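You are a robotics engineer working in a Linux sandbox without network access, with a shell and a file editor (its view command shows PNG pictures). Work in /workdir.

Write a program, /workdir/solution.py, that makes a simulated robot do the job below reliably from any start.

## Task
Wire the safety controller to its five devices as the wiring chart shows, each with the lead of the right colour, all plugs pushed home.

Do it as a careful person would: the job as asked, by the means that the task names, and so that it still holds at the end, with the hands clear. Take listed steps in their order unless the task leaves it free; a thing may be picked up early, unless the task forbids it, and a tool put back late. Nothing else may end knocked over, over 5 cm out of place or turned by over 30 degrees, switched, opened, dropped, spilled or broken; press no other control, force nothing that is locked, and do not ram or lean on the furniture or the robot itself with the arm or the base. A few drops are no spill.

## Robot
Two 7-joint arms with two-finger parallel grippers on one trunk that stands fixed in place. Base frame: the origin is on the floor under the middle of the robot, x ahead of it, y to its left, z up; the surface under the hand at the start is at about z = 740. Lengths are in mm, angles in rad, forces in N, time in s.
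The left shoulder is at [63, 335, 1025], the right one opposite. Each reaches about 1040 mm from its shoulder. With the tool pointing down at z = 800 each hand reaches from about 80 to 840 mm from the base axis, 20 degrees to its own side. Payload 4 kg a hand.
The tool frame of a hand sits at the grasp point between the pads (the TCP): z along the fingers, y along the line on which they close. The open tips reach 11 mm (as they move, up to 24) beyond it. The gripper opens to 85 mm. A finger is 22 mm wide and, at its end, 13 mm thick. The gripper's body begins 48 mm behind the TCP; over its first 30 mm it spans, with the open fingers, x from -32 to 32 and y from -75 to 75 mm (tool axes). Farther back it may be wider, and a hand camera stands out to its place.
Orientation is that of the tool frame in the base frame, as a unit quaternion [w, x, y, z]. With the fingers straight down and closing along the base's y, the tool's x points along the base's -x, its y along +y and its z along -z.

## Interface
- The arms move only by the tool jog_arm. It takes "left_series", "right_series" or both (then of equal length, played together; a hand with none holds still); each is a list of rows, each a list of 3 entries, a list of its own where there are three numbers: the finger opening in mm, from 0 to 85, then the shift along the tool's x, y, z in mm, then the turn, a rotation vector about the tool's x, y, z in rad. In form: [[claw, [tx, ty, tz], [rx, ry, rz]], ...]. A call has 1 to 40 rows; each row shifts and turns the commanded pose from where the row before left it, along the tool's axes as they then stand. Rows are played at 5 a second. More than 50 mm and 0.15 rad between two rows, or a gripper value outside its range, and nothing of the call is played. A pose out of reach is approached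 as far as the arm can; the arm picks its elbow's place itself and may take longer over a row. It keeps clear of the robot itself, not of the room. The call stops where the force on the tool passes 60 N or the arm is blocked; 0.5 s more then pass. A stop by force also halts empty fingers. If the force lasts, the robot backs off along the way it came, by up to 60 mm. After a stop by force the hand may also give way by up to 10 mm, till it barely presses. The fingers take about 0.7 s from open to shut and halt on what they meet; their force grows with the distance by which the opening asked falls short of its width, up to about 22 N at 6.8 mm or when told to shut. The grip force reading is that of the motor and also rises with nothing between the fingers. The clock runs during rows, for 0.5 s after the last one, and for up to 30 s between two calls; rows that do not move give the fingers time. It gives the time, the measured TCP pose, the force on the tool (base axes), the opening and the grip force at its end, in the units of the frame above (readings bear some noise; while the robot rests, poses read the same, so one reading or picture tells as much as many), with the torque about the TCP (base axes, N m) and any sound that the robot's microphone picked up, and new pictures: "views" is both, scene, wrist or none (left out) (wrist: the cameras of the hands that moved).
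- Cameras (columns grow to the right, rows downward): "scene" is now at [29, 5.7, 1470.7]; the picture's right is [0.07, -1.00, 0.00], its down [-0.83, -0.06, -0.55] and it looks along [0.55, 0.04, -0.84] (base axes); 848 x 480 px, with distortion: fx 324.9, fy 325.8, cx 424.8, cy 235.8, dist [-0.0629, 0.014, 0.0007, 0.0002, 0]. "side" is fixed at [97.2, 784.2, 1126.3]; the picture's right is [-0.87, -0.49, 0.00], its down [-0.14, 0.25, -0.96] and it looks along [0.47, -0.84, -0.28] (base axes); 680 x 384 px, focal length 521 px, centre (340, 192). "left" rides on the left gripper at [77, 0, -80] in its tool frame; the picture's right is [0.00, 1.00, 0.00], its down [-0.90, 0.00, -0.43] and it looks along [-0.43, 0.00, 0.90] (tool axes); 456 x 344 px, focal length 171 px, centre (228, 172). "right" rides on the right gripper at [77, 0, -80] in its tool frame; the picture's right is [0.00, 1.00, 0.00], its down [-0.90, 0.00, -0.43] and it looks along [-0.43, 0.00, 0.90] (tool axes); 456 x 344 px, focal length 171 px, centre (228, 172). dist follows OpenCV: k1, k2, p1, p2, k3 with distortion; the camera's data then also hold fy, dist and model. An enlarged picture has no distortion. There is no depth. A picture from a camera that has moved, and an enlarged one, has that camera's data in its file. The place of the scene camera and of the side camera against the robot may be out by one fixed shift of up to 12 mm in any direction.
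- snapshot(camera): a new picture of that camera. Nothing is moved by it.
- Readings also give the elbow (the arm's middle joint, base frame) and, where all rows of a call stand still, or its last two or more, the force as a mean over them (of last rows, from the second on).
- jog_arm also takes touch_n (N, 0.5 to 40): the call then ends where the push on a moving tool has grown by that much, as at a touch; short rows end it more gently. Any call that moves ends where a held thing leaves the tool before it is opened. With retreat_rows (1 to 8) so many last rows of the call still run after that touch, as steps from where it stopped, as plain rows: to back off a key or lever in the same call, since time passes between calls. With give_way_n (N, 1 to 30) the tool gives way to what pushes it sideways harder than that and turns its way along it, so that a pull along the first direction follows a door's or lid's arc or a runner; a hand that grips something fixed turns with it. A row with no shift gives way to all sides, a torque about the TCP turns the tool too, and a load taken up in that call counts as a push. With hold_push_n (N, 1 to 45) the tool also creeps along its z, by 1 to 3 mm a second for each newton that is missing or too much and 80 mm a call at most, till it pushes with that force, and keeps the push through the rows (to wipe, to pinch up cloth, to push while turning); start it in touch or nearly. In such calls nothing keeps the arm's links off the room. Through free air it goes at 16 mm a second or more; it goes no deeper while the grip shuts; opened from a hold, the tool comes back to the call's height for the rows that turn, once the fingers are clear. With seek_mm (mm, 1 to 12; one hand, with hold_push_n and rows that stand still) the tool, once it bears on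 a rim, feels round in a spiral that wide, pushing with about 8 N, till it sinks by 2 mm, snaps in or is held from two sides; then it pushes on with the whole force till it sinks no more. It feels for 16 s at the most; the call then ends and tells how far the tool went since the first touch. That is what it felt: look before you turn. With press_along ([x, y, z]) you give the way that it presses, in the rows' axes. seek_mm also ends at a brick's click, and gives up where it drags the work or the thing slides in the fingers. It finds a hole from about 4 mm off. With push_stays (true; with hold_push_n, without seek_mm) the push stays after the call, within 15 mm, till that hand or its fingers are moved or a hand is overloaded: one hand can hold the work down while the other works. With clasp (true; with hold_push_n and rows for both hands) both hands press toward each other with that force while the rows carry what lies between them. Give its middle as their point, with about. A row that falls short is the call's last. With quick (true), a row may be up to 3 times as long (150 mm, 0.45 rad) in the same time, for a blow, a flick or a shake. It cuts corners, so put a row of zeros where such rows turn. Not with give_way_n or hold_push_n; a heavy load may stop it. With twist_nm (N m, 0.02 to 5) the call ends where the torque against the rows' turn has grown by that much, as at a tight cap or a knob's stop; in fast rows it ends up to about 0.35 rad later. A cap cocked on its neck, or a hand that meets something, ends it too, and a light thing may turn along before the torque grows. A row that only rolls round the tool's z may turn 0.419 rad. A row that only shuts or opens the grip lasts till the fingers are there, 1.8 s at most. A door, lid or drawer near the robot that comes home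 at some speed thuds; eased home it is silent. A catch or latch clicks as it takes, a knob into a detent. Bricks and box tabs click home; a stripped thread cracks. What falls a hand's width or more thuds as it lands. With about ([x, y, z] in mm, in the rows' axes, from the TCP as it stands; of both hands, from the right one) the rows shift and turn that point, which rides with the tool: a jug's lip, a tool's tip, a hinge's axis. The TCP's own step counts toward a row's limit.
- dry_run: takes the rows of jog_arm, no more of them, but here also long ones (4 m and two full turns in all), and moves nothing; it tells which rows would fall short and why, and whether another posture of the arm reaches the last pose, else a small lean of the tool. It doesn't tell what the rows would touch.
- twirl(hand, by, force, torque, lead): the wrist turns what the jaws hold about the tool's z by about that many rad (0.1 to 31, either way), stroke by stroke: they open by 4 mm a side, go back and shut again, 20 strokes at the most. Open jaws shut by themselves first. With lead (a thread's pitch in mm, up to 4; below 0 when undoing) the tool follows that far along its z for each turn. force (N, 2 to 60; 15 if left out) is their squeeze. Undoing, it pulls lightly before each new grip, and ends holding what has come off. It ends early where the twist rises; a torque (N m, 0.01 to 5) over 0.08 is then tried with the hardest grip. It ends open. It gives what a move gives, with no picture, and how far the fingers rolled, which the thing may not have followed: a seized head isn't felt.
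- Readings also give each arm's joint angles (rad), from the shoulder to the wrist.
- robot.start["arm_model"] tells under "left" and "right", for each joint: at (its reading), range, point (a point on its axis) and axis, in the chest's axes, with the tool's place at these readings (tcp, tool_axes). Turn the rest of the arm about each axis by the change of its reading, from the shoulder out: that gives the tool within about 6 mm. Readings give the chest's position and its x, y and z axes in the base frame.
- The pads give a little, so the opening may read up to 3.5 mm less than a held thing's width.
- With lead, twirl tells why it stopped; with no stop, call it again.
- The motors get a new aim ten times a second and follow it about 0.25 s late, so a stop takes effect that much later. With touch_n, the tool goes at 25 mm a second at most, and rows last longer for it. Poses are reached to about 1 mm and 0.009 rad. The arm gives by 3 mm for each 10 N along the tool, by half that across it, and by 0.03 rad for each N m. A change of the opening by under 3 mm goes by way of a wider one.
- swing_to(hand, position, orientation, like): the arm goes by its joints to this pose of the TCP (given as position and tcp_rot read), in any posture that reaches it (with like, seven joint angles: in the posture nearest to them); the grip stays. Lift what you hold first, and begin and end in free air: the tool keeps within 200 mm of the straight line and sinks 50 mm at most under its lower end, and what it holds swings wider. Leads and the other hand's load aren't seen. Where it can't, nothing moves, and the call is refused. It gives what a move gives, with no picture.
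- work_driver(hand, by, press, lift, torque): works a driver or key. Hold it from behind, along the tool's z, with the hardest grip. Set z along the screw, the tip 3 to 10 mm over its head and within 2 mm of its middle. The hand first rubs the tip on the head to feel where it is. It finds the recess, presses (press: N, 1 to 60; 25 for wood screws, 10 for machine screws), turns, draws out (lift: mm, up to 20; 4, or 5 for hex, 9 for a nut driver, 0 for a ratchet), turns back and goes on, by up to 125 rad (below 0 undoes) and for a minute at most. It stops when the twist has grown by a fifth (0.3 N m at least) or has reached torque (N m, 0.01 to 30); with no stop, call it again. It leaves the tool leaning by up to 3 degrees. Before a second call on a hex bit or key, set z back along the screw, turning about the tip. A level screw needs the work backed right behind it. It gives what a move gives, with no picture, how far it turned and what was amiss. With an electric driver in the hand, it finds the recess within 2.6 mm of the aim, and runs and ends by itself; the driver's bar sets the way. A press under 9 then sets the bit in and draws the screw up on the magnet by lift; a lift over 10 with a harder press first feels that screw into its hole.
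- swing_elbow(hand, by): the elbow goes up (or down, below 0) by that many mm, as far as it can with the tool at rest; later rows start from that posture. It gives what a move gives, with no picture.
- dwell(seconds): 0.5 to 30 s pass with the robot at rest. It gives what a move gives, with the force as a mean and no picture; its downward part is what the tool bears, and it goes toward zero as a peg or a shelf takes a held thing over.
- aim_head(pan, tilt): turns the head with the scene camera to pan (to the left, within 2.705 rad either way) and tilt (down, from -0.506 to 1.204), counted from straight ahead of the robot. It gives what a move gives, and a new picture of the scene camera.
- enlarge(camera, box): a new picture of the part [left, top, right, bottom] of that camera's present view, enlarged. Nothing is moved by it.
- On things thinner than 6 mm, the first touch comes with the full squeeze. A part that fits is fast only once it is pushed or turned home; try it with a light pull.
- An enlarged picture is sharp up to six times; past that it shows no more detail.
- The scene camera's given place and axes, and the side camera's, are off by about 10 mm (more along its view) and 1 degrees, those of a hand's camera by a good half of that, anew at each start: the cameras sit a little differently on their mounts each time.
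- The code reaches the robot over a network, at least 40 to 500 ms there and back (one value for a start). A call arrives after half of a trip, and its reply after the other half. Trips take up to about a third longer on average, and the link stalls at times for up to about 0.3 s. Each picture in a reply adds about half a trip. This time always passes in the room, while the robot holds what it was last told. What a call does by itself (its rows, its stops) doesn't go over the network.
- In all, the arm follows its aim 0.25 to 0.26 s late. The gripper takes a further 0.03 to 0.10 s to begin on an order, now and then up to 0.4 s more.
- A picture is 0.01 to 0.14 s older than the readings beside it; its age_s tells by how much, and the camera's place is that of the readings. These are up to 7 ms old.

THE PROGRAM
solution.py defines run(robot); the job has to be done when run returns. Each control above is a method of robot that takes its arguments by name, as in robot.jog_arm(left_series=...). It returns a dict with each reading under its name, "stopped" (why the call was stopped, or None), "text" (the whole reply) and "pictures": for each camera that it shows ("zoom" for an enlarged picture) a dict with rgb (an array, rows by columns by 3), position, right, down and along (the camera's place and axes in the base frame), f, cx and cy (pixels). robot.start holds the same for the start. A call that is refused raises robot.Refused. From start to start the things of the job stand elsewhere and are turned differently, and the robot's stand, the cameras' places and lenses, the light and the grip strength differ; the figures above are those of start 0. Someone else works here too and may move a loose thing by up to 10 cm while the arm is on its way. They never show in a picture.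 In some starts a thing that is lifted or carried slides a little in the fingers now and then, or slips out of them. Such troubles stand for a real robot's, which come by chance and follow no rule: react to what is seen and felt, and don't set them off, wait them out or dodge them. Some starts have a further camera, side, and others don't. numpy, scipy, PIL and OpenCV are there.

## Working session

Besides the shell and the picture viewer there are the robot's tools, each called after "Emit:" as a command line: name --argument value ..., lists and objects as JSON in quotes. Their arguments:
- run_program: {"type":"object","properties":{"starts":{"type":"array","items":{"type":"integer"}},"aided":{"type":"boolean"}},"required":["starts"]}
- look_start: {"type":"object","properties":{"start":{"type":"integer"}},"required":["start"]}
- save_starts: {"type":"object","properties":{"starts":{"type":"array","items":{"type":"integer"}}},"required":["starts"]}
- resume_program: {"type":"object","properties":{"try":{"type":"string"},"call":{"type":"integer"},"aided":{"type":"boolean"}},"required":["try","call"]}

Start 0 reads:
clock: 0.0
left_position: [478.6, 405.4, 1078.3]
left_tcp_rot: [0.001, 0.0, 1.0, 0.0]
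left_ft_force: [-0.5, 0.0, -0.1]
left_moment: [-0.03, 0.0, -0.01]
left_width: 85.2
left_gripper_force: 0.0
left_joint angles: [0.574, 0.405, 1.143, 1.459, -0.368, 1.508, -2.583]
left_elbow: [209.8, 248.4, 1405.3]
right_position: [372.1, -55.8, 1136.3]
right_tcp_rot: [0.0, 0.0, 1.0, 0.0]
right_ft_force: [0.1, 0.2, -0.5]
right_moment: [-0.04, 0.02, 0.01]
right_width: 85.4
right_gripper_force: 0.1
right_joint angles: [0.717, 0.243, -0.002, 1.288, 0.0, 1.611, 2.424]
right_elbow: [140.4, -269.2, 1434.1]
chest position: [-0.0, -0.3, 1024.8]
chest axes: [[1.0, 0.0004, 0.0], [-0.0004, 1.0, 0.0], [0.0, 0.0, 1.0]]
head pan, tilt: [0.066, 0.99]
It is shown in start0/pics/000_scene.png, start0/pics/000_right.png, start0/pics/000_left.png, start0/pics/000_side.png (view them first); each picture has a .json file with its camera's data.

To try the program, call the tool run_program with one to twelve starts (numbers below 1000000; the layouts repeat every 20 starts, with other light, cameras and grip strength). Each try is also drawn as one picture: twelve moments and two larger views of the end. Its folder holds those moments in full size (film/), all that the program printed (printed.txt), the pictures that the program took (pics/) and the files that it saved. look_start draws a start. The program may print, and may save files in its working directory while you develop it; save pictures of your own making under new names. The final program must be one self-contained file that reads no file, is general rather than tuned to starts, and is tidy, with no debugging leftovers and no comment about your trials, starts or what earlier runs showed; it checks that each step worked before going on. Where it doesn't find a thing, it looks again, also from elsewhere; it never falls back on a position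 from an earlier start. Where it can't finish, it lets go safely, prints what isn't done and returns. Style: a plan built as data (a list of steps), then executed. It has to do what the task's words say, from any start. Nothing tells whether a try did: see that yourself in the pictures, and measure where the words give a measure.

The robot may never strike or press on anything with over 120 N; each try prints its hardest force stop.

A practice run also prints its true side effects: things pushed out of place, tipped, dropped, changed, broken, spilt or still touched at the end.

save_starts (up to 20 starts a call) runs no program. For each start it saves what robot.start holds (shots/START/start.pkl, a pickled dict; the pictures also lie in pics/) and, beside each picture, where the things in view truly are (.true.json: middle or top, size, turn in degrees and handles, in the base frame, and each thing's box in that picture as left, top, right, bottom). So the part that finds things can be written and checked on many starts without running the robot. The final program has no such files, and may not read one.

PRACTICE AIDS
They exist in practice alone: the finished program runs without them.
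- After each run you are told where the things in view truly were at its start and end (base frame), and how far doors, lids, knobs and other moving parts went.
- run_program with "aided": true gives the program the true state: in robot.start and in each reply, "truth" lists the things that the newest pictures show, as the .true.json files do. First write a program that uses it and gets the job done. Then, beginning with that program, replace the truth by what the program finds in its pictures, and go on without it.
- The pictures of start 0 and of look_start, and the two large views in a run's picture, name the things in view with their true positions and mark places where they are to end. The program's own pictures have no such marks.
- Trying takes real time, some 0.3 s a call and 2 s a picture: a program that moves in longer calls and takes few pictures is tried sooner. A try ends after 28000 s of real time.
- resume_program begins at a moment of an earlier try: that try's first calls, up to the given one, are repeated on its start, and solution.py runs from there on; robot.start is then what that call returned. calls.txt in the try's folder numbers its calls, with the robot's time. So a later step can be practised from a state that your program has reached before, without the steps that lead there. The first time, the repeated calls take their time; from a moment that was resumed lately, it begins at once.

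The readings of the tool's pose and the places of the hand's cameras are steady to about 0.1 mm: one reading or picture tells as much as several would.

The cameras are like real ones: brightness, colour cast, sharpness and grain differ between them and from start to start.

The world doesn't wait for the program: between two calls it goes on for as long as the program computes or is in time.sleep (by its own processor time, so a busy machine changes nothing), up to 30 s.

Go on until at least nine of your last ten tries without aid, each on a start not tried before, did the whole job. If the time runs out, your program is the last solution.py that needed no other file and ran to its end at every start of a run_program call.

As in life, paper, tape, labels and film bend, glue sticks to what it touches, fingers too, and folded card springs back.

```bash
cd /workdir; ls -laR . | head -50; cat start0/pics/*.json; nproc; free -g; python3 -c "import cv2, numpy, scipy; print(cv2.__version__, numpy.__version__, scipy.__version__)"
```

```text
.:
total 16
drwxr-xr-x  4 agent agent 4096 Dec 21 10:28 .
drwxr-xr-x 22 root  root  4096 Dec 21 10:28 ..
drwxr-xr-x  2 agent agent 4096 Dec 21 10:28 pics
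drwxr-xr-x  3 agent agent 4096 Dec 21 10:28 start0

./pics:
total 8
drwxr-xr-x 2 agent agent 4096 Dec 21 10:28 .
drwxr-xr-x 4 agent agent 4096 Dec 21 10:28 ..

./start0:
total 12
drwxr-xr-x 3 agent agent 4096 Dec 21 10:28 .
drwxr-xr-x 4 agent agent 4096 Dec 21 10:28 ..
drwxr-xr-x 2 agent agent 4096 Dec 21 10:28 pics

./start0/pics:
total 1308
drwxr-xr-x 2 agent agent   4096 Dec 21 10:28 .
drwxr-xr-x 3 agent agent   4096 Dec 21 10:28 ..
-rw-r--r-- 1 agent agent    191 Jan  1  1970 000_left.json
-rw-r--r-- 1 agent agent 208943 Jan  1  1970 000_left.png
-rw-r--r-- 1 agent agent    192 Jan  1  1970 000_right.json
-rw-r--r-- 1 agent agent 216429 Jan  1  1970 000_right.png
-rw-r--r-- 1 agent agent    268 Jan  1  1970 000_scene.json
-rw-r--r-- 1 agent agent 513981 Jan  1  1970 000_scene.png
-rw-r--r-- 1 agent agent    195 Jan  1  1970 000_side.json
-rw-r--r-- 1 agent agent 367742 Jan  1  1970 000_side.png
{"position": [400.9, 405.5, 1158.6], "right": [-0.0007, 1.0, 0.0012], "down": [0.9014, 0.0002, 0.433], "along": [0.433, 0.0014, -0.9014], "f": 170.8, "cx": 228.0, "cy": 172.0, "age_s": 0.031}{"position": [294.8, -55.5, 1215.1], "right": [-0.0009, 1.0, 0.0008], "down": [0.9019, 0.0005, 0.4319], "along": [0.4319, 0.001, -0.9019], "f": 170.8, "cx": 228.0, "cy": 172.0, "age_s": 0.034}{"position": [29.0, 5.7, 1470.7], "right": [0.067, -0.9978, 0.0], "down": [-0.8337, -0.056, -0.5493], "along": [0.5481, 0.0368, -0.8356], "f": 324.9, "cx": 424.8, "cy": 235.8, "fy": 325.8, "dist": [-0.0629, 0.014, 0.0007, 0.0002, 0], "model": "radial", "age_s": 0.033}{"position": [97.2, 784.2, 1126.3], "right": [-0.8744, -0.4852, 0.0], "down": [-0.1361, 0.2453, -0.9598], "along": [0.4657, -0.8393, -0.2806], "f": 520.6, "cx": 340.0, "cy": 192.0, "age_s": 0.03}2
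               total        used        free      shared  buff/cache   available
Mem:               3           0           3           0           0           3
Swap:              0           0           0
4.12.0 2.3.5 1.16.1
```

View /workdir/start0/pics/000_scene.png

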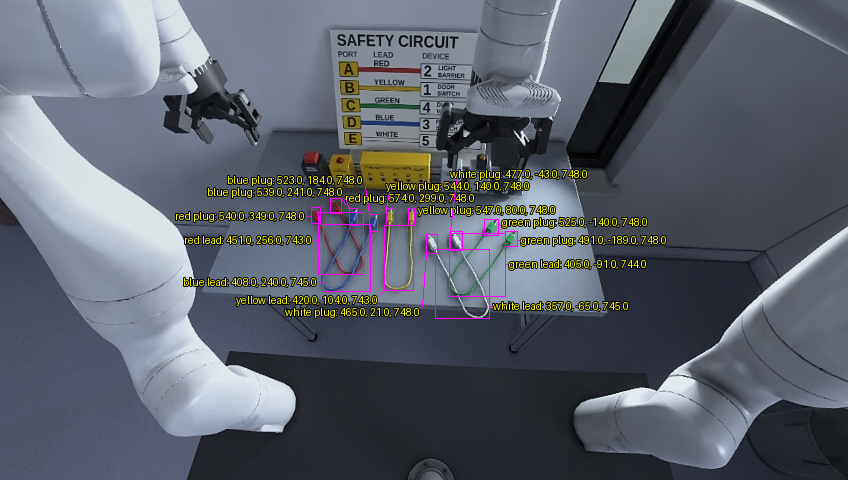

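View /workdir/start0/pics/000_right.png

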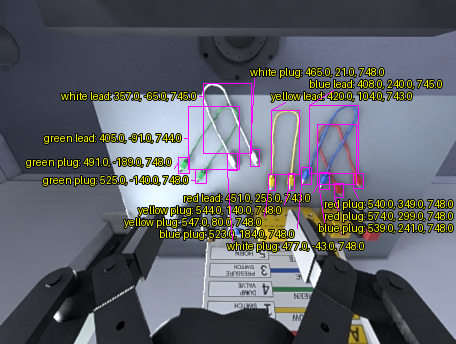

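View /workdir/start0/pics/000_left.png

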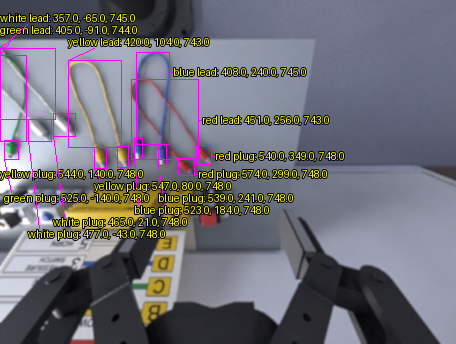

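View /workdir/start0/pics/000_side.png

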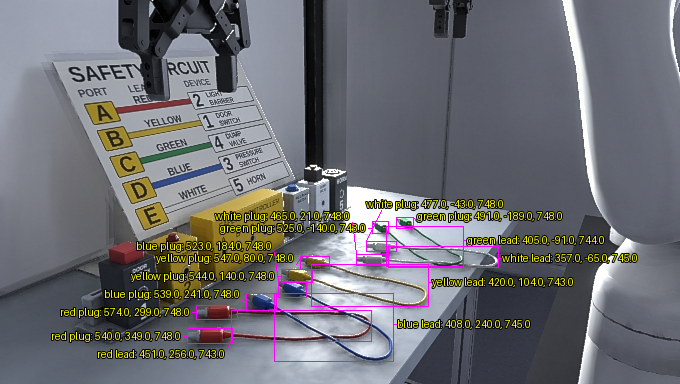

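Emit:
save_starts --starts '[0,1,2,3,4,5,6,7,8,9,10,11,12,13,14,15,16,17,18,19]'

```text
shots/0: start.pkl, pics/000_scene.true.json, pics/000_right.true.json, pics/000_left.true.json, pics/000_side.true.json
shots/1: start.pkl, pics/000_scene.true.json, pics/000_right.true.json, pics/000_left.true.json, pics/000_side.true.json
shots/2: start.pkl, pics/000_scene.true.json, pics/000_right.true.json, pics/000_left.true.json, pics/000_side.true.json
shots/3: start.pkl, pics/000_scene.true.json, pics/000_right.true.json, pics/000_left.true.json, pics/000_side.true.json
shots/4: start.pkl, pics/000_scene.true.json, pics/000_right.true.json, pics/000_left.true.json, pics/000_side.true.json
shots/5: start.pkl, pics/000_scene.true.json, pics/000_right.true.json, pics/000_left.true.json, pics/000_side.true.json
shots/6: start.pkl, pics/000_scene.true.json, pics/000_right.true.json, pics/000_left.true.json, pics/000_side.true.json
shots/7: start.pkl, pics/000_scene.true.json, pics/000_right.true.json, pics/000_left.true.json, pics/000_side.true.json
shots/8: start.pkl, pics/000_scene.true.json, pics/000_right.true.json, pics/000_left.true.json, pics/000_side.true.json
shots/9: start.pkl, pics/000_scene.true.json, pics/000_right.true.json, pics/000_left.true.json, pics/000_side.true.json
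shots/10: start.pkl, pics/000_scene.true.json, pics/000_right.true.json, pics/000_left.true.json, pics/000_side.true.json
shots/11: start.pkl, pics/000_scene.true.json, pics/000_right.true.json, pics/000_left.true.json, pics/000_side.true.json
shots/12: start.pkl, pics/000_scene.true.json, pics/000_right.true.json, pics/000_left.true.json, pics/000_side.true.json
shots/13: start.pkl, pics/000_scene.true.json, pics/000_right.true.json, pics/000_left.true.json, pics/000_side.true.json
shots/14: start.pkl, pics/000_scene.true.json, pics/000_right.true.json, pics/000_left.true.json, pics/000_side.true.json
shots/15: start.pkl, pics/000_scene.true.json, pics/000_right.true.json, pics/000_left.true.json, pics/000_side.true.json
shots/16: start.pkl, pics/000_scene.true.json, pics/000_right.true.json, pics/000_left.true.json, pics/000_side.true.json
shots/17: start.pkl, pics/000_scene.true.json, pics/000_right.true.json, pics/000_left.true.json, pics/000_side.true.json
shots/18: start.pkl, pics/000_scene.true.json, pics/000_right.true.json, pics/000_left.true.json, pics/000_side.true.json
shots/19: start.pkl, pics/000_scene.true.json, pics/000_right.true.json, pics/000_left.true.json, pics/000_side.true.json
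```

```bash
cd /workdir; ls shots/0/pics; cat shots/0/pics/000_scene.true.json; python3 -c "
import pickle
d=pickle.load(open('shots/0/start.pkl','rb'))
for k,v in d.items():
    if k=='pictures':
        for c,p in v.items():
            print(c,{a:(b.shape if hasattr(b,'shape') else b) for a,b in p.items()})
    else: print(k,repr(v))
"
```

```text
000_left.json
000_left.png
000_left.true.json
000_right.json
000_right.png
000_right.true.json
000_scene.json
000_scene.png
000_scene.true.json
000_side.json
000_side.png
000_side.true.json
{"time_s": 0.0, "things": [{"name": "red lead", "centre": [451.0, 256.0, 743.0], "corners": [[372.0, 236.0, 742.0], [392.0, 196.0, 742.0], [553.0, 284.0, 748.0], [518.0, 335.0, 748.0]], "top_z": 748.0, "box": [318, 212, 363, 274]}, {"name": "red plug", "centre": [540.0, 349.0, 748.0], "size": [16.0, 16.0, 56.0], "yaw": -57.0, "tilt": 90, "foot_top_z": [740.0, 756.0], "box": [311, 207, 320, 223]}, {"name": "red plug", "centre": [574.0, 299.0, 748.0], "size": [16.0, 16.0, 56.0], "yaw": -55.0, "tilt": 90, "foot_top_z": [740.0, 756.0], "box": [330, 198, 341, 213]}, {"name": "yellow lead", "centre": [420.0, 104.0, 743.0], "corners": [[343.0, 126.0, 742.0], [346.0, 76.0, 742.0], [521.0, 79.0, 748.0], [518.0, 139.0, 748.0]], "top_z": 748.0, "box": [384, 225, 413, 290]}, {"name": "yellow plug", "centre": [544.0, 140.0, 748.0], "size": [16.0, 16.0, 56.0], "yaw": -87.0, "tilt": 90, "foot_top_z": [740.0, 756.0], "box": [386, 208, 393, 225]}, {"name": "yellow plug", "centre": [547.0, 80.0, 748.0], "size": [16.0, 16.0, 56.0], "yaw": -87.0, "tilt": 90, "foot_top_z": [740.0, 756.0], "box": [408, 208, 414, 225]}, {"name": "green lead", "centre": [405.0, -91.0, 744.0], "corners": [[326.0, -57.0, 748.0], [469.0, -174.0, 748.0], [504.0, -125.0, 748.0], [350.0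, -30.0, 744.0]], "top_z": 748.0, "box": [449, 233, 505, 296]}, {"name": "green plug", "centre": [525.0, -140.0, 748.0], "size": [16.0, 16.0, 56.0], "yaw": -125.0, "tilt": 90, "foot_top_z": [740.0, 756.0], "box": [484, 219, 498, 235]}, {"name": "green plug", "centre": [491.0, -189.0, 748.0], "size": [16.0, 16.0, 56.0], "yaw": -124.0, "tilt": 90, "foot_top_z": [740.0, 756.0], "box": [505, 231, 517, 246]}, {"name": "blue lead", "centre": [408.0, 240.0, 745.0], "corners": [[331.0, 237.0, 743.0], [498.0, 189.0, 748.0], [514.0, 245.0, 748.0], [333.0, 280.0, 742.0]], "top_z": 748.0, "box": [323, 224, 370, 291]}, {"name": "blue plug", "centre": [539.0, 241.0, 748.0], "size": [16.0, 16.0, 56.0], "yaw": -98.0, "tilt": 90, "foot_top_z": [740.0, 756.0], "box": [349, 208, 357, 225]}, {"name": "blue plug", "centre": [523.0, 184.0, 748.0], "size": [16.0, 16.0, 56.0], "yaw": -101.0, "tilt": 90, "foot_top_z": [740.0, 756.0], "box": [369, 214, 377, 231]}, {"name": "white lead", "centre": [357.0, -65.0, 745.0], "corners": [[276.0, -84.0, 741.0], [295.0, -119.0, 742.0], [453.0, -54.0, 748.0], [442.0, 9.0, 748.0]], "top_z": 748.0, "box": [435, 249, 489, 318]}, {"name": "white plug", "centre": [465.0, 21.0, 748.0], "size": [16.0, 16.0, 56.0], "yaw": -64.0, "tilt": 90, "foot_top_z": [740.0, 756.0], "box": [426, 234, 437, 253]}, {"name": "white plug", "centre": [477.0, -43.0, 748.0], "size": [16.0, 16.0, 56.0], "yaw": -65.0, "tilt": 90, "foot_top_z": [740.0, 756.0], "box": [450, 231, 462, 250]}]}stopped None
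text 'clock: 0.0\nleft_position: [478.6, 405.4, 1078.3]\nleft_tcp_rot: [0.001, 0.0, 1.0, 0.0]\nleft_ft_force: [-0.5, 0.0, -0.1]\nleft_moment: [-0.03, 0.0, -0.01]\nleft_width: 85.2\nleft_gripper_force: 0.0\nleft_joint angles: [0.574, 0.405, 1.143, 1.459, -0.368, 1.508, -2.583]\nleft_elbow: [209.8, 248.4, 1405.3]\nright_position: [372.1, -55.8, 1136.3]\nright_tcp_rot: [0.0, 0.0, 1.0, 0.0]\nright_ft_force: [0.1, 0.2, -0.5]\nright_moment: [-0.04, 0.02, 0.01]\nright_width: 85.4\nright_gripper_force: 0.1\nright_joint angles: [0.717, 0.243, -0.002, 1.288, 0.0, 1.611, 2.424]\nright_elbow: [140.4, -269.2, 1434.1]\nchest position: [-0.0, -0.3, 1024.8]\nchest axes: [[1.0, 0.0004, 0.0], [-0.0004, 1.0, 0.0], [0.0, 0.0, 1.0]]\nhead pan, tilt: [0.066, 0.99]'
clock 0.0
left_position [478.6, 405.4, 1078.3]
left_tcp_rot [0.001, 0.0, 1.0, 0.0]
left_ft_force [-0.5, 0.0, -0.1]
left_moment [-0.03, 0.0, -0.01]
left_width 85.2
left_gripper_force 0.0
left_joint angles [0.574, 0.405, 1.143, 1.459, -0.368, 1.508, -2.583]
left_elbow [209.8, 248.4, 1405.3]
right_position [372.1, -55.8, 1136.3]
right_tcp_rot [0.0, 0.0, 1.0, 0.0]
right_ft_force [0.1, 0.2, -0.5]
right_moment [-0.04, 0.02, 0.01]
right_width 85.4
right_gripper_force 0.1
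right_joint angles [0.717, 0.243, -0.002, 1.288, 0.0, 1.611, 2.424]
right_elbow [140.4, -269.2, 1434.1]
chest position [-0.0, -0.3, 1024.8]
chest axes [[1.0, 0.0004, 0.0], [-0.0004, 1.0, 0.0], [0.0, 0.0, 1.0]]
head pan, tilt [0.066, 0.99]
scene {'position': (3,), 'right': (3,), 'down': (3,), 'along': (3,), 'f': 324.9, 'cx': 424.8, 'cy': 235.8, 'fy': 325.8, 'dist': (5,), 'model': 'radial', 'age_s': 0.033, 'rgb': (480, 848, 3)}
right {'position': (3,), 'right': (3,), 'down': (3,), 'along': (3,), 'f': 170.8, 'cx': 228.0, 'cy': 172.0, 'age_s': 0.034, 'rgb': (344, 456, 3)}
left {'position': (3,), 'right': (3,), 'down': (3,), 'along': (3,), 'f': 170.8, 'cx': 228.0, 'cy': 172.0, 'age_s': 0.031, 'rgb': (344, 456, 3)}
side {'position': (3,), 'right': (3,), 'down': (3,), 'along': (3,), 'f': 520.6, 'cx': 340.0, 'cy': 192.0, 'age_s': 0.03, 'rgb': (384, 680, 3)}
arm_model {'left': {'at': [0.57474, 0.40561, 1.14232, 1.45944, -0.36809, 1.50866, -2.58361], 'range': [[-3.05433, 3.05433], [-2.19911, 2.19911], [-3.05433, 3.05433], [0.03491, 2.53073], [-3.05433, 3.05433], [-2.04204, 2.04204], [-3.05433, 3.05433]], 'point': [[60.0, 330.0, -128.4], [62.9, 334.5, 0.0], [136.1, 294.7, 193.3], [208.8, 244.5, 384.3], [388.3, 349.6, 369.4], [478.0, 405.4, 362.9], [478.3, 405.4, 195.5]], 'axis': [[0.0, 0.0, -1.0], [0.5436, 0.8393, 0.0], [0.3312, -0.2145, 0.9189], [-0.4757, 0.803, 0.3589], [0.8466, 0.5287, -0.0608], [-0.5297, 0.8482, -0.0002], [0.0013, 0.0005, -1.0]], 'slides': [False, False, False, False, False, False, False], 'tcp': [478.5, 405.4, 53.4], 'tool_axes': [[-1.0, -0.0003, -0.0013], [-0.0003, 1.0, 0.0005], [0.0013, 0.0005, -1.0]]}, 'right': {'at': [0.71663, 0.24278, -0.00122, 1.2884, 0.00017, 1.61042, 2.42444], 'range': [[-3.05433, 3.05433], [-2.19911, 2.19911], [-3.05433, 3.05433], [0.03491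, 2.53073], [-3.05433, 3.05433], [-2.04204, 2.04204], [-3.05433, 3.05433]], 'point': [[60.0, -330.0, -128.4], [63.5, -334.1, 0.0], [105.8, -305.7, 204.2], [139.8, -267.6, 408.4], [292.5, -125.9, 416.7], [372.1, -56.1, 420.9], [372.0, -56.0, 253.4]], 'axis': [[0.0, 0.0, 1.0], [-0.6568, 0.7541, 0.0], [-0.1812, -0.1579, -0.9707], [-0.6576, 0.7533, 0.0003], [-0.7528, -0.6571, -0.0396], [-0.6576, 0.7533, 0.0], [0.0, -0.0001, 1.0]], 'slides': [False, False, False, False, False, False, False], 'tcp': [372.0, -56.0, 111.4], 'tool_axes': [[-1.0, -0.0004, 0.0], [-0.0004, 1.0, 0.0001], [0.0, 0.0001, -1.0]]}}
```

View /workdir/shots/0/pics/000_scene.png

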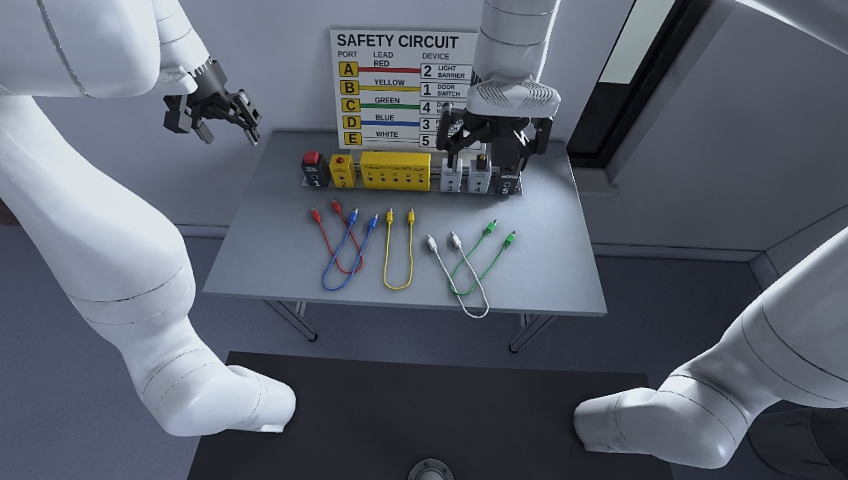

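View /workdir/shots/0/pics/000_side.png

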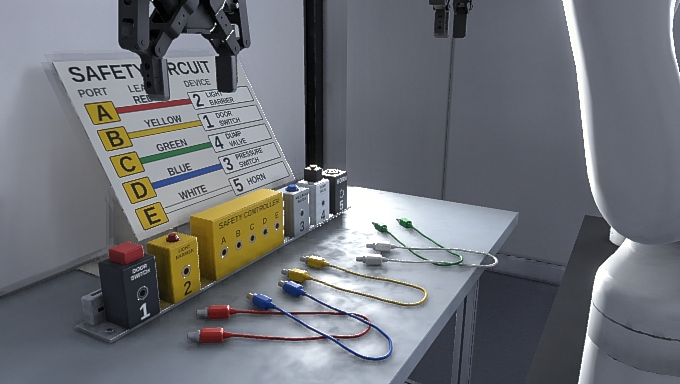

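```bash
cd /workdir; mkdir -p v; python3 -c "
import cv2, numpy as np, os
for g in range(4):
    ims=[]
    for s in range(g*5,g*5+5):
        a=cv2.imread(f'shots/{s}/pics/000_scene.png'); b=cv2.imread(f'shots/{s}/pics/000_side.png')
        a=a[0:384,160:700].copy()
        if b is None: b=np.zeros((384,680,3),np.uint8)
        cv2.putText(a,str(s),(5,30),0,1,(0,0,255),2)
        ims.append(np.hstack([a,b]))
    cv2.imwrite(f'v/ov{g}.png',np.vstack(ims))
"
```

```text
(no output)
```

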